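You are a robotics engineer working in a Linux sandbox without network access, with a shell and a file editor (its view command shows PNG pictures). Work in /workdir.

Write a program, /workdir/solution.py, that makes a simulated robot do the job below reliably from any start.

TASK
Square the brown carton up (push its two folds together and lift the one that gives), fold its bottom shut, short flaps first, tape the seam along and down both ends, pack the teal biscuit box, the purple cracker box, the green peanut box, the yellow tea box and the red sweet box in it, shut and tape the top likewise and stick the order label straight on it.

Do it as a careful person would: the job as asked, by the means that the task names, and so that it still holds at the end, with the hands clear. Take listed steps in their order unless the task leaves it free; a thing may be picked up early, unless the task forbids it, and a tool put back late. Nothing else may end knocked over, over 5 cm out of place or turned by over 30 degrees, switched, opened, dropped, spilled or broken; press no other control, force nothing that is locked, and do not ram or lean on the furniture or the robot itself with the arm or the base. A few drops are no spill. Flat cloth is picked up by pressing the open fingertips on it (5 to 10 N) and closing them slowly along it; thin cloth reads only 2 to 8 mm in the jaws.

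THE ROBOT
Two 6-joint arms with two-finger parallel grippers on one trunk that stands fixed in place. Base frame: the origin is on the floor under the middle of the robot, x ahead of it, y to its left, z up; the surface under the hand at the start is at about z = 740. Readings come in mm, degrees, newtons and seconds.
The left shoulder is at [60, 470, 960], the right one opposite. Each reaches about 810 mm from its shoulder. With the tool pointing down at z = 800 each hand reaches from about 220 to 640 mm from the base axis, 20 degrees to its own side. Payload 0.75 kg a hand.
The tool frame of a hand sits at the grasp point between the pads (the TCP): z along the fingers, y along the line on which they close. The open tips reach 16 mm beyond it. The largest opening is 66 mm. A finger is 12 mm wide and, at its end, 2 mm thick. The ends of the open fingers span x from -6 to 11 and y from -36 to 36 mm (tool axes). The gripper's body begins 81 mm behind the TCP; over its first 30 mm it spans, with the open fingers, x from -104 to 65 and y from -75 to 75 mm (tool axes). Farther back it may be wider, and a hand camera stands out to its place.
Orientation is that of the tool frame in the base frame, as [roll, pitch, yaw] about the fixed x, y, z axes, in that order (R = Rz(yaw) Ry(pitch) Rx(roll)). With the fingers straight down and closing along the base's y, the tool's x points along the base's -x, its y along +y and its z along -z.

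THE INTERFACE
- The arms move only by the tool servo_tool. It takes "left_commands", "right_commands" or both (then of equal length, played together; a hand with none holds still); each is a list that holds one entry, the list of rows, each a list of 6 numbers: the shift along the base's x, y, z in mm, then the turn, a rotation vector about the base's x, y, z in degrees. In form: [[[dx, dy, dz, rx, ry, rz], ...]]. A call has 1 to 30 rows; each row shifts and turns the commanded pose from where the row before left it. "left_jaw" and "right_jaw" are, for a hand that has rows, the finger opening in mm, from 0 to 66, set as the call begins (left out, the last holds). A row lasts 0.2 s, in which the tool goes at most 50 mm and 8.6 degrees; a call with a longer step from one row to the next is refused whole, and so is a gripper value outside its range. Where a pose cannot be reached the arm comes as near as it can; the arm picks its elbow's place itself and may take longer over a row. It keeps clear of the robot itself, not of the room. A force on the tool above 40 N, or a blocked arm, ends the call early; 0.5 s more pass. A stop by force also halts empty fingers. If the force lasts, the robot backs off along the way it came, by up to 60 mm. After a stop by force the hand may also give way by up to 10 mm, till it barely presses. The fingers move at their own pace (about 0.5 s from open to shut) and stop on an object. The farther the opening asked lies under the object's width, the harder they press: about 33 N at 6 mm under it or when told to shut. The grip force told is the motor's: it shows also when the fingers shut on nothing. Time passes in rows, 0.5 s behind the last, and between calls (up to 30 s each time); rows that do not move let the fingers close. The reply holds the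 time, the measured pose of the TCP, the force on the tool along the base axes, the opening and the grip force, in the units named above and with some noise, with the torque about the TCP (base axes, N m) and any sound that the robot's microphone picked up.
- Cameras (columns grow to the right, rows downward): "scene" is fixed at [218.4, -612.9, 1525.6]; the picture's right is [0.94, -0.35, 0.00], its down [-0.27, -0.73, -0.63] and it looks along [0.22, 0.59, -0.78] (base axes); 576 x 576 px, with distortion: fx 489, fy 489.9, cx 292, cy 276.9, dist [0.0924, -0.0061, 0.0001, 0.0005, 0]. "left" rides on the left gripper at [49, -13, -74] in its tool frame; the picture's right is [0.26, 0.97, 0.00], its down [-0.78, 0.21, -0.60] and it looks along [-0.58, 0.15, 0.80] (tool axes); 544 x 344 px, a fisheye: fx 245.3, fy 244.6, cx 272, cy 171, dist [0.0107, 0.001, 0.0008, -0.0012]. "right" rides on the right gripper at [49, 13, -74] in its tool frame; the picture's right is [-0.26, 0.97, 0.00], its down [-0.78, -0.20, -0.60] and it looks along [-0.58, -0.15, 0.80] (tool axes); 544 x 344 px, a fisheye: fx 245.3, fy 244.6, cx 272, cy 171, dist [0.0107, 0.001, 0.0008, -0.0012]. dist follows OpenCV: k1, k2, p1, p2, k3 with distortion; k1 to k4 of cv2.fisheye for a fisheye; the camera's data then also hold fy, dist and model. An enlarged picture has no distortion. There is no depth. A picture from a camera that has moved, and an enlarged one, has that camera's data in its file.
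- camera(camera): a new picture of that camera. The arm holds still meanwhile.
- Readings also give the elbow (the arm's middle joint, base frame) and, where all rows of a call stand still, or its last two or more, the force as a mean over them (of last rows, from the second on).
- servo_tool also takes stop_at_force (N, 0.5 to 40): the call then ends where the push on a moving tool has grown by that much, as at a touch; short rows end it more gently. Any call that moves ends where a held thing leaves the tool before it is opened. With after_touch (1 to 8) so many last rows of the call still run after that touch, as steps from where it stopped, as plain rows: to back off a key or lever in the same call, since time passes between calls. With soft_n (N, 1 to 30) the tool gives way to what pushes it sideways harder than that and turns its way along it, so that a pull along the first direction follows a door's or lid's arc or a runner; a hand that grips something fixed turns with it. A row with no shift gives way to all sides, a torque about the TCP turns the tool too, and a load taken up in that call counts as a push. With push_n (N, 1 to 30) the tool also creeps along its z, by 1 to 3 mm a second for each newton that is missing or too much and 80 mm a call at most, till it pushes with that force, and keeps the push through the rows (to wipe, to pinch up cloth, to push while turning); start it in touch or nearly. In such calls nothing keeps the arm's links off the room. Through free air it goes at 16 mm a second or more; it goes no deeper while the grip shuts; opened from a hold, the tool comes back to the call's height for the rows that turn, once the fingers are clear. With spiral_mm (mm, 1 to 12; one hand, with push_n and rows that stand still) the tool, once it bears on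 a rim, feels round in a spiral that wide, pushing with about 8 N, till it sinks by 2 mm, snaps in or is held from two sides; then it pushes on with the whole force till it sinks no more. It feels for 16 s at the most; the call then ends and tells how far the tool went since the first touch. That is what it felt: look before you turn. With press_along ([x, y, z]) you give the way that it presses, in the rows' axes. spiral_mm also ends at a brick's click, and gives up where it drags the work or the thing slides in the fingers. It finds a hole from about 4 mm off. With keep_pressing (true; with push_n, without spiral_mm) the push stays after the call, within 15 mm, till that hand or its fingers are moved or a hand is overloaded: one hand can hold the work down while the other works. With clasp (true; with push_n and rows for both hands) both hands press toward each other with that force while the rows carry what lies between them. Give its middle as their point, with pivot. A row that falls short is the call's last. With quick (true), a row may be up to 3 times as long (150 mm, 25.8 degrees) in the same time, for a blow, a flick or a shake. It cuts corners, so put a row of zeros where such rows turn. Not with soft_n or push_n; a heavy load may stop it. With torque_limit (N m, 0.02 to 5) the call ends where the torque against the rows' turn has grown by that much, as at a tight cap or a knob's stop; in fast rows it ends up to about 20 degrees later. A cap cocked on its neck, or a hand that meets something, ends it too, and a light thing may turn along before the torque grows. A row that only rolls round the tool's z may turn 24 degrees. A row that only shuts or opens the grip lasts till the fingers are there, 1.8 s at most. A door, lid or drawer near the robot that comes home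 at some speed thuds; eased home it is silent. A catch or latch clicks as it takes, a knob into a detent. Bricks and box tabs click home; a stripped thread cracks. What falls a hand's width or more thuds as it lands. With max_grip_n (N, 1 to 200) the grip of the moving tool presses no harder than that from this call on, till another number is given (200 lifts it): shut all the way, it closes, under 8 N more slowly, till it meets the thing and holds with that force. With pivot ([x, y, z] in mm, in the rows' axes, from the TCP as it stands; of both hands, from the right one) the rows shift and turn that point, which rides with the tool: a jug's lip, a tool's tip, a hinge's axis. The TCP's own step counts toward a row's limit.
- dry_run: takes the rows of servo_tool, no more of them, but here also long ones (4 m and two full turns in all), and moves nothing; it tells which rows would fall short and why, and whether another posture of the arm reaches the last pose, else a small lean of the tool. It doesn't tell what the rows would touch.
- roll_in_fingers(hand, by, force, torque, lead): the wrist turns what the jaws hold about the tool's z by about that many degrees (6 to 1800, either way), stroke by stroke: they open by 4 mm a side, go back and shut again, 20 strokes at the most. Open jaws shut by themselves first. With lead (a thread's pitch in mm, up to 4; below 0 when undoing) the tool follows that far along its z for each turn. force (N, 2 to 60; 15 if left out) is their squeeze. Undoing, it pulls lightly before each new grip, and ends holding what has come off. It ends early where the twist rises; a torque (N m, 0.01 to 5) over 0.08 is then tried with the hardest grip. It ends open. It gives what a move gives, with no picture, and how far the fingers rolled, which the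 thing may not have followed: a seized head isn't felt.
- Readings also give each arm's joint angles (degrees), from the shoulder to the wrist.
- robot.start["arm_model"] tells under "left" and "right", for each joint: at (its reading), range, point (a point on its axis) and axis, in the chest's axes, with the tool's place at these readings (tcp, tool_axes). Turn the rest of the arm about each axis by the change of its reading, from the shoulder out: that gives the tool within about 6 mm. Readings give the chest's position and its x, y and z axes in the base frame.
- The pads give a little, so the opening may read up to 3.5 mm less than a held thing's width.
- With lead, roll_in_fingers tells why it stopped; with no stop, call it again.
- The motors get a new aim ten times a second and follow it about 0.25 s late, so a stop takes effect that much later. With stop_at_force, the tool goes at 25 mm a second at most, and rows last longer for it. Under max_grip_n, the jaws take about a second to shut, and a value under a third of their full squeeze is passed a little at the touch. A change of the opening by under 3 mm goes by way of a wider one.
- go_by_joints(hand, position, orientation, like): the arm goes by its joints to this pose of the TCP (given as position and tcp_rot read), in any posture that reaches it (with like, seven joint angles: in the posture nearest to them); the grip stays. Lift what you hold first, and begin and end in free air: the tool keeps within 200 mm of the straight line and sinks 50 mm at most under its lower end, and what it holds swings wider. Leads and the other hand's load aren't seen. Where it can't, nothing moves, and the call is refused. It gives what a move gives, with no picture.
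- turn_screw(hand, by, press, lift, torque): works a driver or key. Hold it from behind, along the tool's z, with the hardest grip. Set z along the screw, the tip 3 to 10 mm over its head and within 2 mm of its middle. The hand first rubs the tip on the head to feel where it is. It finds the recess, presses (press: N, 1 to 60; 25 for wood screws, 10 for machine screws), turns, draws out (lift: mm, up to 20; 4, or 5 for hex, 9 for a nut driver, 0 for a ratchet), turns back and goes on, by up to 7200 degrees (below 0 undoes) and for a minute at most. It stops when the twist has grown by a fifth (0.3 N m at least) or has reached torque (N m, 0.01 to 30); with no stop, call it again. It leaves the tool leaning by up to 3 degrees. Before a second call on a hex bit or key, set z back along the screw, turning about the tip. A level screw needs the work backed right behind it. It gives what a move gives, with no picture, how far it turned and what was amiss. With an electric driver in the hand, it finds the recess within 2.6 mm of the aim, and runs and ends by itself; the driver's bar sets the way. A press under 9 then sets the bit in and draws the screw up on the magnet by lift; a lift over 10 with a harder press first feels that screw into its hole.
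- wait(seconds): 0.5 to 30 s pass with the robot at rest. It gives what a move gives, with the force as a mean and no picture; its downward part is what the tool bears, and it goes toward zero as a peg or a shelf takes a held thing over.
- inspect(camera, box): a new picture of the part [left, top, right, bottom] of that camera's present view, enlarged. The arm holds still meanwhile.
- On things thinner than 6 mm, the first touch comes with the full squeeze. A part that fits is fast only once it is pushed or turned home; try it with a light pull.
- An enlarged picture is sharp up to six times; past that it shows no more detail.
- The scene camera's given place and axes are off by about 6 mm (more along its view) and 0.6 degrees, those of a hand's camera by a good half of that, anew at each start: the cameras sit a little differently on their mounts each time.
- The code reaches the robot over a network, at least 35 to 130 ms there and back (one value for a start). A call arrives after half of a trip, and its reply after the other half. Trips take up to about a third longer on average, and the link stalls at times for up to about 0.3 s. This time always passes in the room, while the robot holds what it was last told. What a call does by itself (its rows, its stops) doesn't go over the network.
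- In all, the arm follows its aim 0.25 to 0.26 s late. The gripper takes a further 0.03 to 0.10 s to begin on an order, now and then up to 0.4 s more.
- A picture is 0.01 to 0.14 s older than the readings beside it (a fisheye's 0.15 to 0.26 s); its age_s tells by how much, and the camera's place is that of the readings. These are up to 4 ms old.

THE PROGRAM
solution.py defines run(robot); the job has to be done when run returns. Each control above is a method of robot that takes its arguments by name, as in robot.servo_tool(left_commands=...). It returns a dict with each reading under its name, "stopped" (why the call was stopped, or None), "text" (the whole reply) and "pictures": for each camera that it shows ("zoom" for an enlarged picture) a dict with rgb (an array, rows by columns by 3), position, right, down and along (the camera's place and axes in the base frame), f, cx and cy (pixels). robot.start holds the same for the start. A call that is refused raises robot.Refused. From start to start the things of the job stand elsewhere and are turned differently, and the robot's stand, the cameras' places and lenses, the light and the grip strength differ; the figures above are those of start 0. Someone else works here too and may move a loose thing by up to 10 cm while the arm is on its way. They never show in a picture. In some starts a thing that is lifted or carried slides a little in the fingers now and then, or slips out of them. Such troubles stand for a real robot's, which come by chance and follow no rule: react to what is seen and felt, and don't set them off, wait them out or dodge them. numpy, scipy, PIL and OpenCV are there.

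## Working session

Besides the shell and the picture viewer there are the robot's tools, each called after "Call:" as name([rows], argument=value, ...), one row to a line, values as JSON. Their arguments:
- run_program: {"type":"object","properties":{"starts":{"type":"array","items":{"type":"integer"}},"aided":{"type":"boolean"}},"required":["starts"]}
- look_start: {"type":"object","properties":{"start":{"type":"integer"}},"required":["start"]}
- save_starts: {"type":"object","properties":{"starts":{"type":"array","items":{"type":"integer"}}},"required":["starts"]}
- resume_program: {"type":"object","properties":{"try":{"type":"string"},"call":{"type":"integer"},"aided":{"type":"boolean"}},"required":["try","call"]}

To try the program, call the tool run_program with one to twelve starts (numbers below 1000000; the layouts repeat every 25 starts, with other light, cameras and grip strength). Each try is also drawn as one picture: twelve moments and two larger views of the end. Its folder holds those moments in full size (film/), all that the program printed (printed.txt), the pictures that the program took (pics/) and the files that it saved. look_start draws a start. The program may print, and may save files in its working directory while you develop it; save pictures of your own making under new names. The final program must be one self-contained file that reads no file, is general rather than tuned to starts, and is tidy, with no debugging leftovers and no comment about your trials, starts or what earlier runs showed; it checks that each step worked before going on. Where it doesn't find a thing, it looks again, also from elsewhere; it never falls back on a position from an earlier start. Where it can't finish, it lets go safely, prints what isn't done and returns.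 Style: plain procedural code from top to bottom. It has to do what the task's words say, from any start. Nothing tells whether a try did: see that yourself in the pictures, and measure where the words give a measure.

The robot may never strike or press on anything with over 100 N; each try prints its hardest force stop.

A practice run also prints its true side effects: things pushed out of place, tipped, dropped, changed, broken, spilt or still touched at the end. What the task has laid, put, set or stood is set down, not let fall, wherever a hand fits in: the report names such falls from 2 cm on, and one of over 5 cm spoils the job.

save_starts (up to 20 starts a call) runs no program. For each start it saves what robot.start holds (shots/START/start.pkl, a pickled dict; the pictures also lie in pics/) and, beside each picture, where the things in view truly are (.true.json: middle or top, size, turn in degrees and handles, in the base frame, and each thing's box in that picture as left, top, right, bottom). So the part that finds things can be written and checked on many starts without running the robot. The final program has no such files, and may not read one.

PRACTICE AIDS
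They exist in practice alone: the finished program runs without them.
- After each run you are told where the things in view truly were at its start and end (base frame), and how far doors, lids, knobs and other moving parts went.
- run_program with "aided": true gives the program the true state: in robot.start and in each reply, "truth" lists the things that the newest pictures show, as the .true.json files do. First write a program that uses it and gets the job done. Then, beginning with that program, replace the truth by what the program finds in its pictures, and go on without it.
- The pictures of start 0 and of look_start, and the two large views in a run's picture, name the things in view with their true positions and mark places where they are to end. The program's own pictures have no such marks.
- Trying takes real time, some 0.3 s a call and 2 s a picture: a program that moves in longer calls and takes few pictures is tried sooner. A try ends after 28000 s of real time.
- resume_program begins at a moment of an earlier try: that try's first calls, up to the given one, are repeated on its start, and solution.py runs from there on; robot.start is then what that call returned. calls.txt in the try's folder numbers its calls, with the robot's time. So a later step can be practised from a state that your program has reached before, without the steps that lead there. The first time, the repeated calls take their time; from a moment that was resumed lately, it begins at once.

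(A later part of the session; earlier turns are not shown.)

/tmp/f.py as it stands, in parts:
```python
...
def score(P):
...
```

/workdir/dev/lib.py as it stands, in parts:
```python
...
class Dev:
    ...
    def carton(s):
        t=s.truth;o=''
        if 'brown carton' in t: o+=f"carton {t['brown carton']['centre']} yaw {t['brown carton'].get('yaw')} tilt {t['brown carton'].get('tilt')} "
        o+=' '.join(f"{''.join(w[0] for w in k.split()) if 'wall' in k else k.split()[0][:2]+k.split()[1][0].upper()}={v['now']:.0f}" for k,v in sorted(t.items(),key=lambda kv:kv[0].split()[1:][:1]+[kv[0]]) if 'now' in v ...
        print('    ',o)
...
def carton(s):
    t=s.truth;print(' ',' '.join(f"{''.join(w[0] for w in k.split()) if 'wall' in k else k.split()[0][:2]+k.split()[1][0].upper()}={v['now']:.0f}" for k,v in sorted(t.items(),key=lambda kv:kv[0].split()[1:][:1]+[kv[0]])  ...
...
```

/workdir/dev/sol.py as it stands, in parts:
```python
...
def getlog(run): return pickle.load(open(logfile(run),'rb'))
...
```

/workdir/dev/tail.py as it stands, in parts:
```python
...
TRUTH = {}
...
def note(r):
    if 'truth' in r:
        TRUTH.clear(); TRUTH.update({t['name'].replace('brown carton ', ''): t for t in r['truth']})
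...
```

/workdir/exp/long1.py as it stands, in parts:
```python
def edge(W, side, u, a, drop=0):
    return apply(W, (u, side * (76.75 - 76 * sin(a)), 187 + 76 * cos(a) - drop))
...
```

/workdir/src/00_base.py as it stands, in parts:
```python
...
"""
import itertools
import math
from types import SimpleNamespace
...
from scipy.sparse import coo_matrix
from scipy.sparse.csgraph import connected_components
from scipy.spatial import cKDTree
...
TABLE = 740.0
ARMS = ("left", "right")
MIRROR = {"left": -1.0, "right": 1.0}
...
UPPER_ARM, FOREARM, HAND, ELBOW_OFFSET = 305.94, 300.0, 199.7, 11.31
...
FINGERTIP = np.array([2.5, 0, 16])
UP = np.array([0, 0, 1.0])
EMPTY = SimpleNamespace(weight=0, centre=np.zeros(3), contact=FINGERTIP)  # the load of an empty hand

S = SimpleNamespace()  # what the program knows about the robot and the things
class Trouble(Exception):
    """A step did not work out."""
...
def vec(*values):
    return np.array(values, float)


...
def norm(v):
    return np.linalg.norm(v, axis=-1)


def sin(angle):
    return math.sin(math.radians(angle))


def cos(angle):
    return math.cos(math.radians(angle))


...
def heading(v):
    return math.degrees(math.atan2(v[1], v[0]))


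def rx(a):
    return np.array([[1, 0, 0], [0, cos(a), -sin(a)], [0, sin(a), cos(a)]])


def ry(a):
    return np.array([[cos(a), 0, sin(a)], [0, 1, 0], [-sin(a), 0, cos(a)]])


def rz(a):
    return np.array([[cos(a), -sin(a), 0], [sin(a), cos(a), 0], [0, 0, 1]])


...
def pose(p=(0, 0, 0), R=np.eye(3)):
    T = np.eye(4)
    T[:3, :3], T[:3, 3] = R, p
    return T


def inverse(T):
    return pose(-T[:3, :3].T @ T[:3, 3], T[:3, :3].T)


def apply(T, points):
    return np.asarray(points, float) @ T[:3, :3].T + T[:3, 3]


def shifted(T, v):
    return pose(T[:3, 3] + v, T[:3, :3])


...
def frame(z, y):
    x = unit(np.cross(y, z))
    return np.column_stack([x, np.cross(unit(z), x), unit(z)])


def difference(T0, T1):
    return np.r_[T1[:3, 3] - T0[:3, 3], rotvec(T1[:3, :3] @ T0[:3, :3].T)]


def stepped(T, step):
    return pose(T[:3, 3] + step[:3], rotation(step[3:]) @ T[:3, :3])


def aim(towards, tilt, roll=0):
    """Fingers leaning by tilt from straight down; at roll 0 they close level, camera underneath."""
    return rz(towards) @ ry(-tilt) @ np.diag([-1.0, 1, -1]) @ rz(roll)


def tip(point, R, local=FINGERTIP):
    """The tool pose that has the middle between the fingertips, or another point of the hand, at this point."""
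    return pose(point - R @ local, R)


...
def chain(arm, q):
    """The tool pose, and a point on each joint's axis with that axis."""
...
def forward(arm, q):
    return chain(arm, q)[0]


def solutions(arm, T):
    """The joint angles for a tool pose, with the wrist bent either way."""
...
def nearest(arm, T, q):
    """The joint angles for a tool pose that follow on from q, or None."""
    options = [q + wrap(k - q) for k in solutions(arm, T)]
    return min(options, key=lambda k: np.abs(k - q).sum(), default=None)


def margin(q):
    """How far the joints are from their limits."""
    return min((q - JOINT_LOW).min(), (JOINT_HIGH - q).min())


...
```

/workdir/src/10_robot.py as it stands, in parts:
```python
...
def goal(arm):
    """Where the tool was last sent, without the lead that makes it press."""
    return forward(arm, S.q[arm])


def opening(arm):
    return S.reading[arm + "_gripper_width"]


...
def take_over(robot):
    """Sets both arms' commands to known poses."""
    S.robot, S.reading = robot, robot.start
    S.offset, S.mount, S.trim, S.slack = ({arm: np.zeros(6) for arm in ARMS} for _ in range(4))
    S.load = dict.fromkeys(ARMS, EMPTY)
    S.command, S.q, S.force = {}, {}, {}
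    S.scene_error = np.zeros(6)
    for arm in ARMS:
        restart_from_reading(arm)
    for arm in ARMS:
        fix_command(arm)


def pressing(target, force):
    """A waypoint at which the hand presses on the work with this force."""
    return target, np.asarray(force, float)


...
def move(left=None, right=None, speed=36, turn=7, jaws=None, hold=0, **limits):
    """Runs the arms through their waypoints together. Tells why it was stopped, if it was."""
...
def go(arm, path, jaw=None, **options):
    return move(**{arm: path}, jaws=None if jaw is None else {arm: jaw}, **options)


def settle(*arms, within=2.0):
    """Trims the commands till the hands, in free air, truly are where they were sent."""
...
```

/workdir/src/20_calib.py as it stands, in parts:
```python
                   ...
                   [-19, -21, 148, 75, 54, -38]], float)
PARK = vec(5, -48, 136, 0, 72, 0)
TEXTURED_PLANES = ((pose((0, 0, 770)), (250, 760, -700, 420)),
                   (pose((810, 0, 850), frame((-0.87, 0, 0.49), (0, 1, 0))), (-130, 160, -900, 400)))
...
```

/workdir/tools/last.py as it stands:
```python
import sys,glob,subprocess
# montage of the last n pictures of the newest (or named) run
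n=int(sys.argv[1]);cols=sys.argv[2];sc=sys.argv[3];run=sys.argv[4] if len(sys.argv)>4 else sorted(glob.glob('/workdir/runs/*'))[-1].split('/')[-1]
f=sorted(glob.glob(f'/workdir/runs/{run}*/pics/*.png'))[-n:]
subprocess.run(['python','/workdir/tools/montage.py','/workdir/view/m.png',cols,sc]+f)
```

```bash
cd /workdir; cat > src/15_room.py <<'E'


# ---------------------------------------------------------------- keeping clear of things

def block(T, size):
    return SimpleNamespace(pose=T, half=vec(*size) / 2)


def between(low, high):
    return block(pose((vec(*low) + high) / 2), vec(*high) - low)


def placed(T, blocks):
    return [block(T @ b.pose, 2 * b.half) for b in blocks]


def surface(blocks, step=17):
    """Points all over the blocks."""
    points = [np.zeros((0, 3))]
    for b in blocks:
        grid = np.array(list(itertools.product(*(np.linspace(-1, 1, math.ceil(2 * h / step) + 1) for h in b.half))))
        points.append(apply(b.pose, grid[(np.abs(grid) == 1).any(1)] * b.half))
    return np.vstack(points)


def furniture():
    poster = pose((810, 0, 850), frame((-0.87, 0, 0.49), (0, 1, 0)))
    return {"table": [between((255, -1500, TABLE - 100), (1000, 1500, TABLE))],
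            "bench": [between((-300, -900, 0), (172, 900, 832))],
            "poster": placed(poster, [between((-130, -1500, -100), (260, 1500, 0))])}


def hand_blocks(arm):
    """The gripper's body with both cameras and the wrist, in the tool frame."""
    return [between((-20, -75, -99), (18, 75, -75)), between((-40, -22, -135), (28, 22, -95)),
            block(pose((-90, 0, -116), ry(24)), (48, 50, 26)), between((-70, -12, -135), (-40, 12, -112)),
            block(pose((40, 13 * MIRROR[arm], -83)), (46, 22, 20)), between((-34, -34, -222), (34, 34, -135))]


@functools.cache
def hand_points(arm, jaw):
    fingers = [(x, side * (jaw / 2 + y), 16 - back) for back in range(0, 90, 8) for side in (-1, 1)
               for x in (-3 - min(0.38 * back, 26), 8 + min(0.27 * back, 18))
               for y in (0.07 * back, 2 + min(0.42 * back, 22))]
    return np.vstack([fingers, surface(hand_blocks(arm))])


def arm_blocks(arm, q, jaw):
    """The whole arm with its load, in the base frame."""
    T, joints, axes = chain(arm, q)
    links = [block(pose((a + b) / 2, frame(b - a, axes[1])), (width, width, norm(b - a) + 40))
             for a, b, width in ((joints[1], joints[2], 90), (joints[2], joints[3], 60))]
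    fingers = [between((-6 - x, -jaw / 2 - y, z - 30), (10 + x, jaw / 2 + y, z))
               for x, y, z in ((6, 10, 16), (16, 20, -14), (20, 24, -44))]
    return links + placed(T, hand_blocks(arm) + fingers + S.load[arm].blocks)


def stacked(blocks):
    poses = np.array([b.pose for b in blocks])
    return poses[:, :3, :3], np.einsum("bji,bj->bi", poses[:, :3, :3], poses[:, :3, 3]), np.array([b.half for b in blocks])


def obstacles(arm, ignore=()):
    other = ARMS[arm == "left"]
    room = {**S.room, other: arm_blocks(other, S.q[other], opening(other))}
    return stacked([b for name, blocks in room.items() if name not in ignore for b in blocks])


def distances(points, stack):
    """For each of the stacked blocks the distance of the nearest point; negative inside."""
    axes, centres, half = stack
    out = np.abs(points @ axes - centres[:, None]) - half[:, None]
    return (norm(np.maximum(out, 0)) + np.minimum(out.max(-1), 0)).min(1)


def clearance(arm, q, stack, jaw, load=EMPTY):
    T, joints, _ = chain(arm, q)
    points = apply(T, np.vstack([hand_points(arm, round(jaw)), load.points]))
    near = distances(points[::12], stack) < 110
    hand = distances(points, [part[near] for part in stack]).min(initial=60)
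    return min(hand, distances(np.linspace(joints[2], joints[3], 8), stack).min() - 32)


def follow(arm, q, way):
    """The joint angles along straight lines through the poses, or None where the arm cannot do that smoothly."""
    path = [q]
    for start, end in zip(way, way[1:]):
        step = difference(start, end)
        count = math.ceil(max(norm(step[:3]) / 25, norm(step[3:]) / 8, 1))
        for t in np.arange(1, count + 1) / count:
            path.append(nearest(arm, stepped(start, step * t), path[-1]))
            if path[-1] is None or np.abs(path[-1] - path[-2]).max() > 30:
                return None
    return path


def ease(path):
    """How far, in degrees, a path keeps from the joints' limits, the straight elbow and the straight wrist."""
    path = np.array(path)
    return min(margin(path), path[:, 2].min() - ELBOW_OFFSET - 12, 2 * np.abs(path[:, 4]).min() - 10)


def choose(arm, options, jaw, ignore=(), load=EMPTY, least=3):
    """The best of several options, each with a way of poses and a cost; None if the arm can follow none of them.

    The option is given its first and last joint angles and a score.
    """
    stack, paths, best = obstacles(arm, ignore), [], None
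    for option in options:
        for q in solutions(arm, option.way[0]):
            path = follow(arm, q, option.way) if ease([q]) > 2 else None
            if path and ease(path) > 2:
                paths.append((min(ease(path), 14) - 0.02 * (abs(q[3]) + abs(q[5]) / 2) - option.cost, path, option))
    for merit, path, option in sorted(paths, key=lambda entry: -entry[0]):
        if best and merit + 16 <= best.score:
            break
        room = 16
        for q in path[::-1]:
            room = min(room, clearance(arm, q, stack, jaw, load)) if room >= least else room
        if room >= least and (not best or merit + room > best.score):
            best = SimpleNamespace(**vars(option), first=path[0], last=path[-1], score=merit + room)
    return best


def option(way, cost=0.0, **more):
    return SimpleNamespace(way=way, cost=cost, **more)


def route(arm, target, jaw):
    """Joint angles to go through on the way to the target: the shortest clear way over a few likely postures."""
    stack, load, start = obstacles(arm), S.load[arm], S.q[arm]
    ends = [(forward(arm, q)[:3, 3], clearance(arm, q, stack, jaw, load)) for q in (start, target)]

    def clear(q):
        T = forward(arm, q)
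        wanted = min(26, *(room - 3 + 0.12 * norm(T[:3, 3] - at) for at, room in ends))
        return load.holds(T) and clearance(arm, q, stack, jaw, load) > wanted

    def length(a, b):
        return max(norm(forward(arm, a)[:3, 3] - forward(arm, b)[:3, 3]), 3.5 * np.abs(a - b).max())

    nodes, random = [start, target], np.random.default_rng(0)
    for q in (start, target):
        T = forward(arm, q)
        ways_out = [UP * 40, UP * 90, UP * 170, UP * 260, -T[:3, 2] * 50, UP * 80 - T[:3, 2] * 100]
        nodes += [nearest(arm, shifted(T, out), q) for out in ways_out]
    for _ in range(70):
        nodes.append(start + (target - start) * random.random() + random.normal((0, -20, 0, 0, 0, 0), (22, 20, 22, 30, 30, 30)))
    nodes = nodes[:2] + [q for q in nodes[2:] + [PARK] if q is not None and margin(q) > 4 and clear(q)]
    costs = np.array([[length(a, b) + 40 for b in nodes] for a in nodes])
    proven = set()
    while True:
        before = dijkstra(costs, indices=1, return_predecessors=True)[1]
        if before[0] < 0:
            raise Trouble(f"the {arm} arm finds no clear way")
        path = [0]
        while path[-1] != 1:
            path.append(before[path[-1]])
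        for i, j in zip(path, path[1:]):
            steps = np.linspace(nodes[i], nodes[j], math.ceil(costs[i, j] / 18) + 1)[1:-1]
            if (i, j) not in proven and not all(map(clear, random.permutation(steps))):
                costs[i, j] = costs[j, i] = np.inf
                break
            proven.add((i, j))
        else:
            return [nodes[i] for i in path[1:]]


def run_way(arm, path, jaw=None, **options):
    """Like go, for a way on which nothing should stop the hand."""
    reason = go(arm, path, jaw, **options)
    if reason:
        raise Trouble(f"the {arm} arm was stopped: {reason}")


def travel(arm, target, jaw=None, speed=38):
    """Takes the arm through free air to these joint angles."""
    run_way(arm, route(arm, target, max(opening(arm), jaw or 0)), jaw, speed=speed, turn=speed / 5)


def approach(arm, options, jaw, what, ignore=(), least=3):
    """Takes the arm to the beginning of the best option and returns that."""
    best = choose(arm, options, jaw, ignore, S.load[arm], least)
    if not best:
        raise Trouble(f"the {arm} hand cannot get at {what}")
    travel(arm, best.first, None if S.load[arm].blocks else jaw)
    return best


def load_of(blocks, weight, centre, contact=FINGERTIP, holds=lambda T: True):
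    """What a hand carries, in its tool frame; holds tells in which poses of the tool the grip is safe."""
    return SimpleNamespace(blocks=blocks, points=surface(blocks, 22), weight=weight, centre=centre, contact=contact, holds=holds)
E
python3 - <<'E'
import re
p='/workdir/src/00_base.py';s=open(p).read()
s=s.replace("import itertools\n","import functools\nimport itertools\n").replace("import connected_components","import connected_components, dijkstra")
s=s.replace("EMPTY = SimpleNamespace(weight=0, centre=np.zeros(3), contact=FINGERTIP)  # the load of an empty hand\n",
"PARK = np.array([5, -48, 136, 0, 72, 0.0])\nEMPTY = SimpleNamespace(blocks=[], points=np.zeros((0, 3)), weight=0, centre=np.zeros(3), contact=FINGERTIP, seat=0)\n")
open(p,'w').write(s)
p='/workdir/src/20_calib.py';s=open(p).read()
s=s.replace("PARK = vec(5, -48, 136, 0, 72, 0)\n","");open(p,'w').write(s)
p='/workdir/src/15_room.py';s=open(p).read()
s=s.replace("return load.holds(T) and clearance","return seated(T, load) and clearance")
s=s[:s.index("def load_of")]+'''def load_of(blocks, weight, centre, contact=FINGERTIP, seat=0):
    """What a hand carries, in its tool frame. With seat (1 or -1) its weight has to turn it that way round y."""
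    return SimpleNamespace(blocks=blocks, points=surface(blocks, 22), weight=weight, centre=centre, contact=contact, seat=seat)


def seated(T, load):
    return load.seat * np.cross(T[:3, :3] @ load.centre, -UP * load.weight) @ T[:3, 1] > -90
'''
open(p,'w').write(s)
p='/workdir/src/10_robot.py';s=open(p).read()
s=s.replace("    S.scene_error = np.zeros(6)\n","    S.scene_error, S.room = np.zeros(6), furniture()\n");open(p,'w').write(s)
E
cat > /tmp/t.py <<'E'
import sys;sys.path.insert(0,'/workdir/dev')
from sol import *
print(apply(pose((-90, 0, -116), ry(24)), [(-24,0,13),(-24,0,-13),(24,0,-13),(24,0,13)]))
st,log=getlog('053');print(len(log));s=log[154][3];print(s.keys(), s['q'], s['grasp'])
for e in log: note(e[2])
print(TRUTH['red tape gun']); print(list(TRUTH))
g=[t for t in st['truth'] if 'gun' in t['name']] if 'truth' in st else None;print(g)
E
timeout 100 python3 /tmp/t.py; python3 tools/last.py 2 2 1 053
```

```text
[[-106.6    0.   -94.4]
 [-117.2    0.  -118.1]
 [ -73.4    0.  -137.6]
 [ -62.8    0.  -113.9]]
158
dict_keys(['reading', 'offset', 'mount', 'trim', 'slack', 'command', 'q', 'force', 'scene_error', 'grasp', 'load']) {'left': array([ 40.9,  53.7,  44.8,  58.3,  62.8, -82.7]), 'right': array([  9.2,  13.4,  53.6,  31.9,  82.2, -15. ])} [[  0.6  -0.    0.8 -54.7]
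 [  0.   -1.   -0.  -12.9]
 [  0.8  -0.   -0.6  -7.1]
 [  0.    0.    0.    1. ]]
{'name': 'red tape gun', 'centre': [521.0, -285.0, 1154.0], 'size': [307.0, 125.0, 58.0], 'yaw': 125.0, 'tilt': 90, 'foot_top_z': [988.0, 1320.0], 'handles': [[530.0, -299.0, 1248.0]]}
['brown carton', 'teal biscuit box', 'inside', 'purple cracker box', 'green peanut box', 'yellow tea box', 'red sweet box', 'order label', 'red tape gun', 'left bottom flap', 'left wall', 'front bottom flap', 'back bottom flap', 'left top flap', 'back wall', 'right bottom flap']
[]
```

View /workdir/view/m.png

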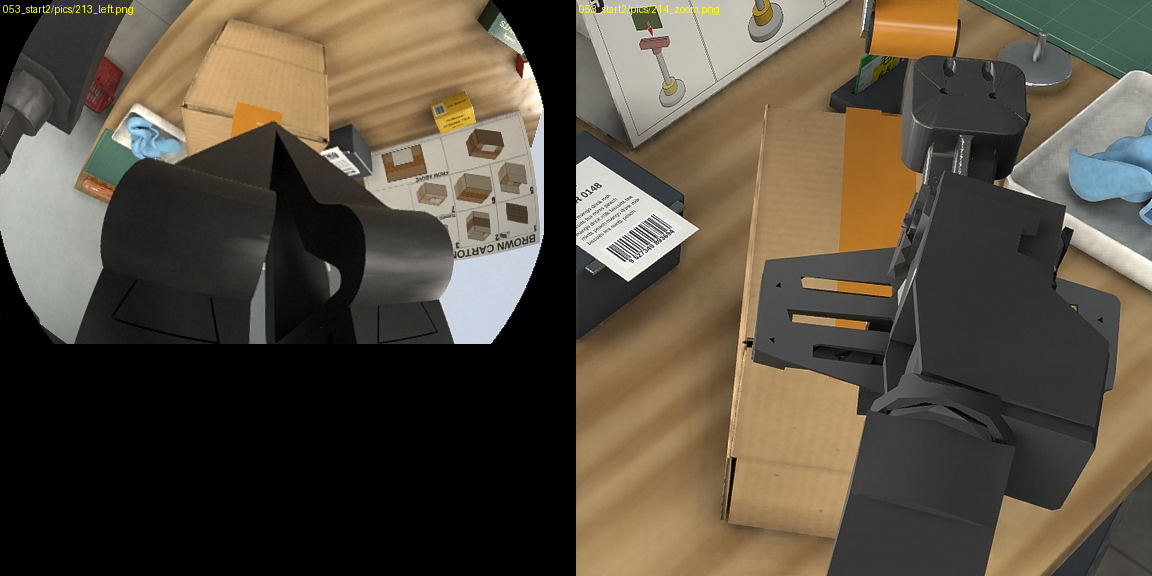

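```bash
cd /workdir; sed -i 's/between((-20, -75, -99), (18, 75, -75))/between((-23, -75, -99), (19, 75, -75))/' src/15_room.py
cat > src/30_things.py <<'E'


# ---------------------------------------------------------------- the things
# A standing carton's frame lies on the table under its middle: u (x) along it to the left, v (y) towards the robot.

HALF_LONG, HALF_WIDE, HEIGHT, CARD, FLAP = 113.5, 78.5, 115, 3.5, 76
LEGS = 74  # how much higher it stands while it is bottom up, on its open top flaps
RIGHT_END, LEFT_END, NEAR, FAR = range(4)
SIDES = ((180, 111.75, 109, 147), (0, 111.75, 109, 147), (90, 76.75, 113, 224), (-90, 76.75, 113, 224))  # way out, reach, hinge height, width
BOXES = {"teal": vec(115, 50, 36), "purple": vec(110, 48, 40), "green": vec(90, 45, 34),
         "yellow": vec(80, 52, 42), "red": vec(70, 40, 26)}
LABEL, LABEL_HEIGHT = vec(114, 76), 815
ROLL, ROLLER, ROLLER_RADIUS, GUN_HEIGHT = vec(35.5, 8.5, 0), vec(141.5, -50.5, 0), 12, 769
GUN = [block(pose(ROLL - UP * 2, rz(a)), (106, 42, 54)) for a in (0, 45, 90, 135)] + [
    between((-154, -28, -15), (-33, -7, 15)), between((129, -62, -29), (153, -24, 29)), between((60, -55, -29), (135, -20, 25))]


def on_table(x, y, turn, height=0):
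    return pose((x, y, TABLE + height), rz(turn))


def turn_of(T):
    return heading(T[:3, 0])


def standing(W, legs, flaps=(0, 0, 0, 0)):
    return SimpleNamespace(pose=W, legs=legs, flaps=list(flaps))


def flap_frame(carton, side, angle):
    """On the middle of a flap's hinge: x out of its outer face, z towards its free edge."""
    way_out, reach, height, _ = SIDES[side]
    return carton.pose @ pose(UP * (carton.legs + height), rz(way_out)) @ pose((reach, 0, 0), ry(-angle))


def carton_blocks(carton):
    blocks = [block(carton.pose @ pose(UP * (carton.legs + CARD)), (2 * HALF_LONG, 2 * HALF_WIDE, 2 * CARD))]
    for side, angle in enumerate(carton.flaps):
        height, width = carton.legs + SIDES[side][2], SIDES[side][3]
        blocks.append(block(flap_frame(carton, side, 0) @ pose(-UP * height / 2), (CARD, width + CARD, height)))
        blocks.append(block(flap_frame(carton, side, angle) @ pose(UP * FLAP / 2), (CARD, width, FLAP)))
    return blocks


def note_carton(carton):
    S.carton, S.room["carton"] = carton, carton_blocks(carton)
    return carton


def note_box(name, T):
    S.boxes[name], S.room[name] = T, [block(T, BOXES[name])]
    return T


def note_gun(G):
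    S.gun, S.room["gun"] = G, placed(G, GUN)
    return G


def note_label(L):
    """The label's frame has x along it, away from the end that overhangs the feeder."""
    S.label, S.room["feeder"] = L, placed(L, [between((-36, -58, -75), (88, 58, 0)), between((-57, -38, -2), (0, 38, 0))])
    return L
E
cat > src/70_tape.py <<'E'


# ---------------------------------------------------------------- taping

GUN_GRASP = pose((-46, -17.7, -3), ry(-33) @ aim(0, 0, 180))
GUN_HELD = pose((-51, -17.7, -6), ry(-50) @ aim(0, 0, 180))  # lifted, it swings till its handle rests on the hand


def hold_gun(grasp):
    S.grasp, to_tool = grasp, inverse(grasp)
    S.load["right"] = load_of(placed(to_tool, GUN), 5.5, apply(to_tool, (20, 0, 0)), apply(to_tool, ROLLER), seat=-1)
    S.room.pop("gun", None)


def put_gun_back():
    T = S.gun_home @ GUN_GRASP
    best = approach("right", [option([shifted(T, UP * up), shifted(T, UP * 75)], up / 50) for up in (110, 160)], 22, "the gun's place")
    run_way("right", best.way[1])
    settle("right", within=4)
    run_way("right", shifted(T, UP * 45), speed=15)
    S.load["right"] = EMPTY
    run_way("right", [pressing(shifted(T, UP * 25), UP * 3), pressing(shifted(T, UP * 2), UP)], speed=6, hold=2)
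    run_way("right", goal("right"), 50, hold=2)
    run_way("right", shifted(T, UP * 60), speed=15)
    note_gun(S.gun_home)
E
cat > src/75_flip.py <<'E'


# ---------------------------------------------------------------- turning the carton over

CLASP_HEIGHT, CLASP_LIFT, CLASP_FORCE = 112, 165, 8


def turning_over(start, end, sense):
    """Poses, with how far it has rolled, of the carton's frame raised to the height at which it is clasped."""
    step, rest = difference(start, end), LEGS + HEIGHT - CLASP_HEIGHT
    stages = [(0, CLASP_HEIGHT), *((t, CLASP_LIFT) for t in np.linspace(0, 1, 13)), (1, rest)]
    return [(stepped(start, step * t) @ pose(UP * height, rx(sense * 180 * t)), t) for t, height in stages]


def clasp_ways(poses, hands):
    """With a place clear of the wall before and after."""
    return [shifted(hands[0][1], poses[0][0][:3, 0] * 30 * hands[0][0]), *(T for _, T in hands),
            shifted(hands[-1][1], poses[-1][0][:3, 0] * 30 * hands[-1][0])]


def driver_options(start, end):
    """The left hand turns the carton with its spread fingertips on the left end."""
    options = []
    for sense, roll, first, last in itertools.product((1, -1), (0, 180), (0, 10, 20, 35), (10, 20, 35, 45)):
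        poses = turning_over(start, end, sense)
        hands = [(1, C @ tip(vec(HALF_LONG, 0, 0), aim(180, 90 - first + (first + last) * t, roll))) for C, t in poses]
        options.append(option(clasp_ways(poses, hands), (first + last) / 20, sense=sense))
    return options


def pivot_options(start, end):
    """The carton turns on the right hand's closed fingertips."""
    options = []
    for oblique, tilt, roll in itertools.product((-45, -35, -20), (50, 60, 70), (-60, 0, 60, 120, 180)):
        poses = turning_over(start, end, 0)
        hands = [(-1, C @ tip(vec(-HALF_LONG, 0, 0), aim(oblique, tilt, roll))) for C, _ in poses]
        wall_side = apply(inverse(poses[0][0]) @ hands[0][1], surface(hand_blocks("right")))[:, 0].max()
        if wall_side < -HALF_LONG - 18:
            options.append(option(clasp_ways(poses, hands), 25 * (1 - cos(oblique) * sin(tilt))))
    return options


def turn_over(place):
    start = find_carton().pose
    driver = approach("left", driver_options(start, place), 60, "the carton's left end", ["carton"])
    pivot = approach("right", pivot_options(start, place), 0, "the carton's right end", ["carton"])
    settle(*ARMS)
    axes = [C[:3, 0] for C, _ in turning_over(start, place, driver.sense)]
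    left, right = ([pressing(T, sign * CLASP_FORCE * u) for T, u in zip(hand.way[1:-1], axes)]
                   for hand, sign in ((driver, -1), (pivot, 1)))
    both([driver.way[1], left[0]], [pivot.way[1], right[0]], speed=6, hold=2)
    mark("clasped")
    both(left[1], right[1], speed=10)
    mark("lifted")
    both(left[2:8], right[2:8], speed=12, turn=5)
    mark("half")
    both(left[8:-1], right[8:-1], speed=12, turn=5)
    mark("turned")
    both(left[-1], right[-1], speed=8, hold=2)
    mark("down")
    both(driver.way[-2:], pivot.way[-2:], speed=8)
    note_carton(standing(place, 0))
E
python3 - <<'E'
p='/workdir/src/15_room.py';s=open(p).read()
s=s.replace('''def travel(''','''def both(left, right, **options):
    reason = move(left, right, **options)
    if reason:
        raise Trouble(f"the arms were stopped: {reason}")


def travel(''');open(p,'w').write(s)
p='/workdir/src/10_robot.py';s=open(p).read()
s=s.replace("    S.scene_error, S.room = np.zeros(6), furniture()\n","    S.scene_error, S.room, S.boxes = np.zeros(6), furniture(), {}\n");open(p,'w').write(s)
E
cat > /tmp/t.py <<'E'
import sys;sys.path.insert(0,'/workdir/dev')
from sol import *
S.room=furniture();S.load=dict.fromkeys(ARMS,EMPTY);S.q=dict.fromkeys(ARMS,PARK);S.reading={a+'_gripper_width':66 for a in ARMS}
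hold_gun(GUN_HELD);T=pose((473,-316,769))@GUN_GRASP;l=S.load['right'];print('seat torque',l.seat*np.cross(T[:3,:3]@l.centre,-UP*l.weight)@T[:3,1]);S.load['right']=EMPTY
for x,y,h in((436,-169,126),(400,-60,140),(400,-150,140),(390,-250,145),(390,-250,135),(400,-150,120)):
    W=on_table(x,y,h);t=time.time()
    d=choose('left',driver_options(W,W),60);t1=time.time();p=choose('right',pivot_options(W,W),0)
    print(x,y,h,d and (round(d.score,1),d.sense,d.cost,d.first,d.last),p and (round(p.score,1),round(p.cost,1),p.first),round(t1-t,1),round(time.time()-t1,1))
E
timeout 300 python3 /tmp/t.py
```

```text
seat torque 383.08527345941565
436 -169 126 (np.float64(18.4), 1, 2.25, array([ 64.6,  39.9, 109.9,  13.5, -50.5,  -6.8]), array([ 63.7,  36.4, 102.8,  30.4, -15.9, 156.2])) (np.float64(25.2), 2.9, array([-1.1, 52. , 73.2, 64. , 91.6, -8.6])) 0.2 0.1
400 -60 140 None (np.float64(22.2), 5.8, array([13.6, 52.1, 73. , 72.7, 79.8, -3.7])) 0.3 0.1
400 -150 140 None (np.float64(22.8), 5.8, array([ 3.6, 49.8, 77.8, 67.4, 86.4, -8.9])) 0.3 0.1
390 -250 145 None (np.float64(21.9), 5.8, array([ -5.8,  52.5,  72. ,  58.8,  98.2, -11.5])) 0.3 0.1
390 -250 135 None (np.float64(24.2), 4.7, array([ -5.6,  47.4,  74.9,  48.5,  96.1, -13. ])) 0.3 0.1
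400 -150 120 None (np.float64(25.5), 2.9, array([ -0.5,  41.7,  95.2,  68.8,  82.3, -17.4])) 0.1 0.1
```

```bash
cd /workdir; cat > /tmp/t.py <<'E'
import sys;sys.path.insert(0,'/workdir/dev')
from sol import *
S.room=furniture();S.load=dict.fromkeys(ARMS,EMPTY);S.q=dict.fromkeys(ARMS,PARK);S.reading={a+'_gripper_width':66 for a in ARMS}
for x,y,h in((400,-60,140),(390,-250,145)):
    W=on_table(x,y,h);res=[]
    for o,k in zip(driver_options(W,W),itertools.product((1, -1), (0, 180), (0, 10, 20, 35), (10, 20, 35, 45))):
        for q in solutions('left',o.way[0]):
            p=follow('left',q,o.way)
            if p and ease(p)>-5:
                res.append((k,round(ease(p)),{n:round(min(clearance('left',q,stacked(b),60) for q in p)) for n,b in S.room.items() if n!='poster'},p[0][3:].round(),p[-1][3:].round()))
    print(x,y,h);[print(r) for r in res[:14]]
E
timeout 300 python3 /tmp/t.py
```

```text
400 -60 140
((1, 0, 0, 10), 3, {'table': 24, 'bench': -24}, array([ 38., -80.,  -8.]), array([ 40., -70., 172.]))
((1, 0, 0, 20), 8, {'table': 36, 'bench': -28}, array([ 38., -80.,  -8.]), array([ 43., -56., 167.]))
((1, 0, 0, 35), 25, {'table': 53, 'bench': -35}, array([ 38., -80.,  -8.]), array([ 56., -34., 150.]))
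((1, 0, 0, 45), 22, {'table': 53, 'bench': -14}, array([ 38., -80.,  -8.]), array([ 80., -22., 124.]))
((1, 0, 10, 10), 3, {'table': 24, 'bench': -24}, array([ 41., -66., -12.]), array([ 40., -70., 172.]))
((1, 0, 10, 20), 8, {'table': 36, 'bench': -28}, array([ 41., -66., -12.]), array([ 43., -56., 167.]))
((1, 0, 10, 35), 25, {'table': 60, 'bench': -35}, array([ 41., -66., -12.]), array([ 56., -34., 150.]))
((1, 0, 10, 45), 27, {'table': 60, 'bench': -14}, array([ 41., -66., -12.]), array([ 80., -22., 124.]))
((1, 0, 20, 10), 3, {'table': 24, 'bench': -24}, array([ 46., -51., -19.]), array([ 40., -70., 172.]))
((1, 0, 20, 20), 8, {'table': 36, 'bench': -28}, array([ 46., -51., -19.]), array([ 43., -56., 167.]))
((1, 0, 20, 35), 25, {'table': 60, 'bench': -35}, array([ 46., -51., -19.]), array([ 56., -34., 150.]))
((1, 0, 20, 45), 30, {'table': 60, 'bench': -14}, array([ 46., -51., -19.]), array([ 80., -22., 124.]))
((1, 0, 35, 10), 3, {'table': 24, 'bench': -24}, array([ 65., -30., -41.]), array([ 40., -70., 172.]))
((1, 0, 35, 20), 8, {'table': 36, 'bench': -28}, array([ 65., -30., -41.]), array([ 43., -56., 167.]))
390 -250 145
((1, 0, 0, 10), 5, {'table': 48, 'bench': -49}, array([ 62., -62., -41.]), array([ 70., -54., 134.]))
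((1, 0, 0, 20), 6, {'table': 60, 'bench': -52}, array([ 62., -62., -41.]), array([ 82., -47., 123.]))
((1, 0, 0, 35), -3, {'table': 60, 'bench': -39}, array([ 62., -62., -41.]), array([111., -41.,  96.]))
((1, 0, 10, 10), 5, {'table': 48, 'bench': -49}, array([ 72., -53., -49.]), array([ 70., -54., 134.]))
((1, 0, 10, 20), 9, {'table': 60, 'bench': -52}, array([ 72., -53., -49.]), array([ 82., -47., 123.]))
((1, 0, 10, 35), 2, {'table': 60, 'bench': -39}, array([ 72., -53., -49.]), array([111., -41.,  96.]))
((1, 0, 20, 10), 5, {'table': 48, 'bench': -49}, array([ 86., -46., -62.]), array([ 70., -54., 134.]))
((1, 0, 20, 20), 9, {'table': 60, 'bench': -52}, array([ 86., -46., -62.]), array([ 82., -47., 123.]))
((1, 0, 20, 35), 5, {'table': 60, 'bench': -39}, array([ 86., -46., -62.]), array([111., -41.,  96.]))
((1, 0, 35, 10), 5, {'table': 48, 'bench': -49}, array([115., -42., -90.]), array([ 70., -54., 134.]))
((1, 0, 35, 20), 9, {'table': 60, 'bench': -52}, array([115., -42., -90.]), array([ 82., -47., 123.]))
((1, 0, 35, 35), 9, {'table': 60, 'bench': -39}, array([115., -42., -90.]), array([111., -41.,  96.]))
((1, 0, 35, 45), 3, {'table': 60, 'bench': -14}, array([115., -42., -90.]), array([132., -43.,  75.]))
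((1, 180, 0, 10), 5, {'table': 34, 'bench': -40}, array([-118.,   62.,  -41.]), array([-110.,   54.,  134.]))
```

```bash
cd /workdir; python3 - <<'E'
p='/workdir/src/75_flip.py';s=open(p).read()
a=s.index('def turning_over');b=s.index('def turn_over')
s=s[:a]+'''def turning_over(start, end, sense):
    """The poses of the carton's frame, raised to the height at which it is clasped: up, round and down."""
    stages = [(0, CLASP_HEIGHT), *((t, CLASP_LIFT) for t in np.linspace(0, 1, 13)), (1, CLASP_LIFT - 15),
              (1, LEGS + HEIGHT - CLASP_HEIGHT)]
    return [stepped(start, difference(start, end) * t) @ pose(UP * height, rx(sense * 180 * t)) for t, height in stages]


def clasp_way(poses, side, turns):
    """A hand's way on the carton's left (1) or right (-1) end, from clear of the wall to clear of it again."""
    way = [C @ tip(vec(side * HALF_LONG, 0, 0), R) for C, R in zip(poses, turns)]
    return [shifted(way[0], poses[0][:3, 0] * 25 * side), *way, shifted(way[-1], poses[-1][:3, 0] * 25 * side)]


def driver_options(start, end):
    """The left hand turns the carton with its spread fingertips, on which it rocks to keep off the table."""
    options = []
    for sense, roll, first, last in itertools.product((1, -1), (0, 180), (10, 20, 30), (25, 35, 45)):
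        pitches = [first] + [0] * 13 + [-0.7 * last, -last]
        way = clasp_way(turning_over(start, end, sense), 1, [aim(180, 90 - pitch, roll) for pitch in pitches])
        options.append(option(way, (first + last) / 20, sense=sense))
    return options


def pivot_options(start, end):
    """The carton turns on the right hand's closed fingertips."""
    options = []
    for oblique, tilt, roll in itertools.product((-45, -35, -20), (50, 60, 70), (-60, 0, 60, 120, 180)):
        R = aim(oblique, tilt, roll)
        if apply(tip(vec(0, 0, 0), R), surface(hand_blocks("right")))[:, 0].max() < -18:
            way = clasp_way(turning_over(start, end, 0), -1, itertools.repeat(R))
            options.append(option(way, 25 * (1 - cos(oblique) * sin(tilt))))
    return options


'''+s[b:].replace("axes = [C[:3, 0] for C, _ in","axes = [C[:3, 0] for C in").replace("left[8:-1], right[8:-1]","left[8:-2], right[8:-2]").replace("both(left[-1], right[-1], speed=8, hold=2)","both(left[-2:], right[-2:], speed=8, turn=4, hold=2)")
open(p,'w').write(s)
E
cat > /tmp/t.py <<'E'
import sys;sys.path.insert(0,'/workdir/dev')
from sol import *
S.room=furniture();S.load=dict.fromkeys(ARMS,EMPTY);S.q=dict.fromkeys(ARMS,PARK);S.reading={a+'_gripper_width':66 for a in ARMS}
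for x,y,h in((436,-169,126),(400,-60,140),(400,-150,140),(390,-250,145),(390,-250,135),(400,-150,120),(430,-200,145)):
    W=on_table(x,y,h);t=time.time()
    d=choose('left',driver_options(W,W),60);t1=time.time();p=choose('right',pivot_options(W,W),0)
    print(x,y,h,d and (round(d.score,1),d.sense,d.cost,d.first,d.last),p and (round(p.score,1),round(p.cost,1)))
E
timeout 300 python3 /tmp/t.py
```

```text
436 -169 126 (np.float64(12.9), 1, 1.75, array([  64.5,   41.1,  108.7, -166.6,   50.5,   -6.8]), array([  64. ,   39.3,  105.1, -161.8,   30.3,  168.4])) (np.float64(25.7), 2.9)
400 -60 140 None (np.float64(22.7), 5.8)
400 -150 140 None (np.float64(22.9), 4.7)
390 -250 145 None (np.float64(22.7), 5.8)
390 -250 135 None (np.float64(24.2), 4.7)
400 -150 120 None (np.float64(25.5), 2.9)
430 -200 145 None (np.float64(19.5), 7.3)
```

```bash
cd /workdir; cat >> src/70_tape.py <<'E'


def gun_at(carton, u, above, lean):
    """The tool pose that has the roller's axis over the seam, this far above the top, with the gun leaning along it."""
    R = carton.pose[:3, :3] @ ry(-lean) @ np.column_stack([(0, 0, -1), (-1, 0, 0), (0, 1, 0)])
    return tip(apply(carton.pose, (u, 0, carton.legs + HEIGHT + above)), R, ROLLER) @ S.grasp


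def on_top(carton, u, v, above, towards, tilt, roll=0):
    return tip(apply(carton.pose, (u, v, carton.legs + HEIGHT + above)), aim(turn_of(carton.pose) + towards, tilt, roll))
E
cat > /tmp/t.py <<'E'
import sys;sys.path.insert(0,'/workdir/dev')
from sol import *
S.room=furniture();S.load=dict.fromkeys(ARMS,EMPTY);S.q=dict.fromkeys(ARMS,PARK);S.reading={a+'_gripper_width':66 for a in ARMS}
S.grasp=GUN_HELD
def e(arm,way):
    r=[-9]
    for q in solutions(arm,way[0]):
        p=follow(arm,q,way)
        if p: r.append(ease(p))
    return max(r)
for legs in (74,0):
  for x in (380,410,440):
    print('legs',legs,'x',x,'  h: 115 125 135 145 155 (right first wall, right last wall/left A, left B)')
    for y in (-60,-120,-180,-240,-290):
        o=f'{y:5d}'
        for h in (115,125,135,145,155):
            c=standing(on_table(x,y,h),legs)
            r1=e('right',[gun_at(c,*k) for k in((-137,-50,8),(-128,20,8),(0,12,8))]);r2=e('right',[gun_at(c,*k) for k in((0,12,8),(104,12,-58),(132,15,-58),(125,-50,-58),(150,-40,-30))])
            a=max(e('left',[on_top(c,80,0,z,180,t) for z in(40,0)]) for t in(40,48,56));b=max(e('left',[on_top(c,60,-62,z,d,t) for z in(40,0)]) for t in(58,66) for d in (130,145))
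            o+=f' |{r1:3.0f}{r2:4.0f} /{a:3.0f}{b:4.0f}'
        print(o)
E
timeout 300 python3 /tmp/t.py
```

```text
legs 74 x 380   h: 115 125 135 145 155 (right first wall, right last wall/left A, left B)
  -60 | 57  -9 / 38  39 | 54  -9 / 36  46 | 45  -9 / 47  51 | 30  19 / 51  51 |  4  33 / 47  45
 -120 | 57  -9 / 46  33 | 53  -9 / 46  40 | 47  14 / 44  44 | 38  25 / 42  45 | 20  33 / 36  33
 -180 | 54  -9 / 36  24 | 50   9 / 37  32 | 43  19 / 37  37 | 36  27 / 32  37 | 27  33 / 24  23
 -240 | 50   6 / 27  12 | 45  14 / 29  22 | 39  21 / 25  28 | 32  27 / 16  28 | 24  31 / -9  22
 -290 | 46  10 / 19  -9 | 40  17 / 14  11 | 34  22 / -9  19 | 28  26 / -9  21 | 20  28 / -9  21
legs 74 x 410   h: 115 125 135 145 155 (right first wall, right last wall/left A, left B)
  -60 | 54  -9 / 43  35 | 49  -9 / 38  42 | 36  -9 / 46  48 | 16  22 / 50  48 | -9  35 / 45  49
 -120 | 56  -9 / 43  28 | 51  -9 / 43  36 | 43  18 / 41  41 | 27  28 / 41  42 | -9  37 / 35  37
 -180 | 54  -9 / 36  19 | 48  12 / 36  28 | 41  22 / 35  34 | 32  30 / 30  34 | 11  37 / 23  28
 -240 | 50   8 / 24  -9 | 44  17 / 26  18 | 37  25 / 23  25 | 29  31 / 11  25 | 16  36 / -9  28
 -290 | 46  13 / 11  -9 | 40  20 /  4  -9 | 33  26 / -9  14 | 25  30 / -9  16 | 16  32 / -9  19
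legs 74 x 440   h: 115 125 135 145 155 (right first wall, right last wall/left A, left B)
  -60 | 48  -9 / 48  30 | 41  -9 / 41  38 | 24  -9 / 47  44 | -9  23 / 46  44 | -9  24 / 44  48
 -120 | 55  -9 / 40  23 | 47  -9 / 40  32 | 32  18 / 39  38 |  9  32 / 39  38 | -9  37 / 34  42
 -180 | 53  -9 / 33  12 | 46  15 / 33  23 | 37  25 / 33  30 | 18  34 / 28  30 | -9  38 / 21  33
 -240 | 49  10 / 24  -9 | 43  20 / 23  11 | 35  28 / 20  20 | 21  35 /  1  24 | -9  34 / -9  25
 -290 | 45  16 / -9  -9 | 39  23 / -9  -9 | 31  30 / -9   2 | 20  35 / -9  15 | -9  31 / -9  15
legs 0 x 380   h: 115 125 135 145 155 (right first wall, right last wall/left A, left B)
  -60 | 44  -9 / 16  32 | 55  -9 / 13  37 | 55  -9 / 31  42 | 47  22 / 43  42 | 31  35 / 39  44
 -120 | 47  -9 / 24  26 | 60  -9 / 26  32 | 58  20 / 37  36 | 50  30 / 35  37 | 40  38 / 30  37
 -180 | 56  -9 / 30  18 | 62  15 / 30  25 | 55  24 / 29  30 | 48  31 / 25  30 | 40  38 / 18  31
 -240 | 58  11 / 22   6 | 57  20 / 21  15 | 50  26 / 19  21 | 43  32 / 12  21 | 36  36 / -9  19
 -290 | 57  16 / 13  -9 | 52  22 / 11   5 | 46  28 /  4  12 | 39  32 / -9  14 | 32  34 / -9  15
legs 0 x 410   h: 115 125 135 145 155 (right first wall, right last wall/left A, left B)
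  -60 | 47  -9 / 21  28 | 57  -9 / 14  34 | 50  -9 / 26  39 | 37  23 / 42  40 | 16  36 / 38  42
 -120 | 50  -9 / 29  21 | 61  -9 / 28  28 | 53  22 / 35  33 | 45  33 / 33  35 | 28  41 / 28  35
 -180 | 58  -9 / 28  13 | 61  18 / 27  21 | 53  27 / 28  27 | 45  35 / 24  27 | 35  41 / 17  29
 -240 | 62  14 / 19  -4 | 56  23 / 18  11 | 49  30 / 17  17 | 41  36 / 10  18 | 33  41 / -9  21
 -290 | 58  18 / 10  -9 | 51  25 /  8  -5 | 44  31 / -5   8 | 37  36 / -9  11 | 29  35 / -9  12
legs 0 x 440   h: 115 125 135 145 155 (right first wall, right last wall/left A, left B)
  -60 | 51  -9 / 27  23 | 52  -9 / 18  30 | 43  -9 / 26  36 | 25  23 / 40  38 | -9  36 / 36  40
 -120 | 54  -9 / 34  17 | 56  -9 / 32  25 | 48  22 / 33  30 | 34  35 / 32  32 | 10  45 / 27  34
 -180 | 61  -9 / 24   6 | 58  20 / 24  17 | 50  30 / 26  23 | 39  38 / 22  26 | 20  45 / 15  27
 -240 | 62  16 / 15  -9 | 55  25 / 18   5 | 47  33 / 14  14 | 38  39 /  7  18 | 24  39 / -9  18
 -290 | 57  21 /  5  -9 | 50  28 /  3  -9 | 43  35 / -9   1 | 34  40 / -9   8 | 24  34 / -9   8
```

```bash
cd /workdir; python3 - <<'E'
p='/workdir/src/75_flip.py';s=open(p).read()
s=s.replace('''    stages = [(0, CLASP_HEIGHT), *((t, CLASP_LIFT) for t in np.linspace(0, 1, 13)), (1, CLASP_LIFT - 15),
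              (1, LEGS + HEIGHT - CLASP_HEIGHT)]
    return [stepped(start, difference(start, end) * t) @ pose(UP * height, rx(sense * 180 * t)) for t, height in stages]
''','''    stages = [(0, CLASP_HEIGHT), *((t, CLASP_LIFT) for t in np.linspace(0, 1, 13)), (1, CLASP_LIFT - 15),
              (1, LEGS + HEIGHT - CLASP_HEIGHT)]
    poses = [stepped(start, difference(start, end) * t) @ pose(UP * height, rx(sense * 180 * t)) for t, height in stages]
    for C in poses[1:-2]:
        C[0, 3] += max(0, 350 - apply(C, (HALF_LONG, 0, 0))[0])
    return poses
''').replace("poses[0][:3, 0] * 25 * side)","poses[0][:3, 0] * 18 * side + UP * 8)").replace("poses[-1][:3, 0] * 25 * side)","poses[-1][:3, 0] * 15 * side + UP * 10)").replace("(10, 20, 30), (25, 35, 45)","(15, 30, 42), (20, 32, 45)")
open(p,'w').write(s)
E
cat > /tmp/t.py <<'E'
import sys;sys.path.insert(0,'/workdir/dev')
from sol import *
S.room=furniture();S.load=dict.fromkeys(ARMS,EMPTY);S.q=dict.fromkeys(ARMS,PARK);S.reading={a+'_gripper_width':66 for a in ARMS}
for x,y,h in((436,-169,126),(400,-50,145),(420,-50,145),(410,-120,138),(410,-180,130),(400,-240,128),(390,-260,125)):
    W=on_table(x,y,h);t=time.time()
    d=choose('left',driver_options(W,W),60);t1=time.time();p=choose('right',pivot_options(W,W),0)
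    print(x,y,h,d and (round(d.score,1),d.sense,d.cost,d.first,d.last),p and (round(p.score,1),round(p.cost,1)))
E
timeout 300 python3 /tmp/t.py
```

```text
436 -169 126 (np.float64(13.0), 1, 1.75, array([  64.2,   38. ,  107. , -164.9,   40.8,   -8.9]), array([  63.9,   40.7,  104.2, -163.8,   35.6,  170.2])) (np.float64(25.7), 2.9)
400 -50 145 None (np.float64(21.4), 7.3)
420 -50 145 (np.float64(11.9), 1, 3.1, array([ 71.2,  21. , 115.1, -85.8,  26.1, -68.5]), array([  74.9,   33.9,  121.4, -130.4,   52.3,  160.2])) (np.float64(18.5), 7.3)
410 -120 138 (np.float64(18.0), 1, 3.1, array([ 71.5,  27. , 104.3, -78.1,  21.9, -82.1]), array([  74.2,   37.6,  111.8, -135.5,   45.6,  157.7])) (np.float64(24.2), 4.7)
410 -180 130 (np.float64(21.7), 1, 2.35, array([ 71.3,  38.2, 105.1,  31.8, -41.8, -19. ]), array([ 70.1,  38.1,  99. ,  52.5, -21.5, 140.4])) (np.float64(25.7), 2.9)
400 -240 128 (np.float64(25.6), 1, 2.35, array([ 73.5,  44.2,  91.5,  37.4, -35.6, -26. ]), array([ 72.4,  45. ,  84.4,  72.1, -18.1, 119.9])) (np.float64(25.8), 2.9)
390 -260 125 (np.float64(23.5), 1, 2.35, array([ 73.3,  45.6,  88.4,  33.9, -33. , -24.5]), array([ 72.4,  46.7,  80.9,  73.8, -15.3, 116.2])) (np.float64(25.7), 2.9)
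```

```bash
cd /workdir; cat > /tmp/t.py <<'E'
import sys;sys.path.insert(0,'/workdir/dev')
from sol import *
from scipy.optimize import minimize
P=np.vstack([surface(hand_blocks('right'),4),hand_points('right',54)[:96]])
def best(z,u,flaps=(0,0,0,0),yawfree=False):
    st=stacked(carton_blocks(standing(np.eye(4),0,flaps))[1:]);res=[]
    def f(x): return -distances(apply(tip(vec(u,x[1],z),rz(x[3]*yawfree)@ry(x[2])@aim(-90,x[0])),P),st).min()+.01*abs(x[2])
    for t in (5,20,30):
      for yaw in ((-25,25) if yawfree else (0,)):
        r=minimize(f,[t,-t*1.4,-u/3,yaw],method='Nelder-Mead',options=dict(initial_simplex=np.array([t,-t*1.4,-u/3,yaw])+np.vstack([np.zeros(4),5*np.eye(4)]),maxfev=250));res.append((round(-r.fun,1),r.x.round().tolist()))
    return max(res)
for z in (40,50,60,70):
    print(z,[best(z,u) for u in (0,-75)],'yaw',best(z,0,yawfree=True),'far-20',best(z,0,(0,0,0,-20)),'near-20',best(z,0,(0,0,-20,0)))
E
timeout 550 python3 /tmp/t.py
```

```text
40 [(np.float64(0.2), [26.0, -37.0, -0.0, 2.0]), (np.float64(-0.6), [22.0, -30.0, 25.0, 5.0])] yaw (np.float64(-0.9), [31.0, -42.0, 6.0, -28.0]) far-20 (np.float64(9.8), [23.0, -33.0, 0.0, 2.0]) near-20 (np.float64(5.8), [34.0, -42.0, -0.0, 1.0])
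50 [(np.float64(9.7), [32.0, -61.0, 0.0, 90.0]), (np.float64(-0.1), [23.0, -38.0, 25.0, 3.0])] yaw (np.float64(9.1), [31.0, -61.0, 0.0, 0.0]) far-20 (np.float64(15.0), [29.0, -55.0, 0.0, 32.0]) near-20 (np.float64(13.9), [37.0, -56.0, 0.0, 19.0])
60 [(np.float64(18.5), [28.0, -52.0, 0.0, 31.0]), (np.float64(-0.0), [24.0, -32.0, 26.0, 4.0])] yaw (np.float64(18.5), [28.0, -52.0, -0.0, -0.0]) far-20 (np.float64(21.7), [26.0, -48.0, 0.0, 28.0]) near-20 (np.float64(19.9), [31.0, -50.0, 0.0, 13.0])
70 [(np.float64(24.6), [21.0, -45.0, 0.0, 22.0]), (np.float64(1.0), [27.0, -37.0, 27.0, -3.0])] yaw (np.float64(24.6), [21.0, -45.0, 0.0, -0.0]) far-20 (np.float64(25.5), [19.0, -43.0, -0.0, 34.0]) near-20 (np.float64(26.7), [25.0, -43.0, -0.0, 10.0])
```

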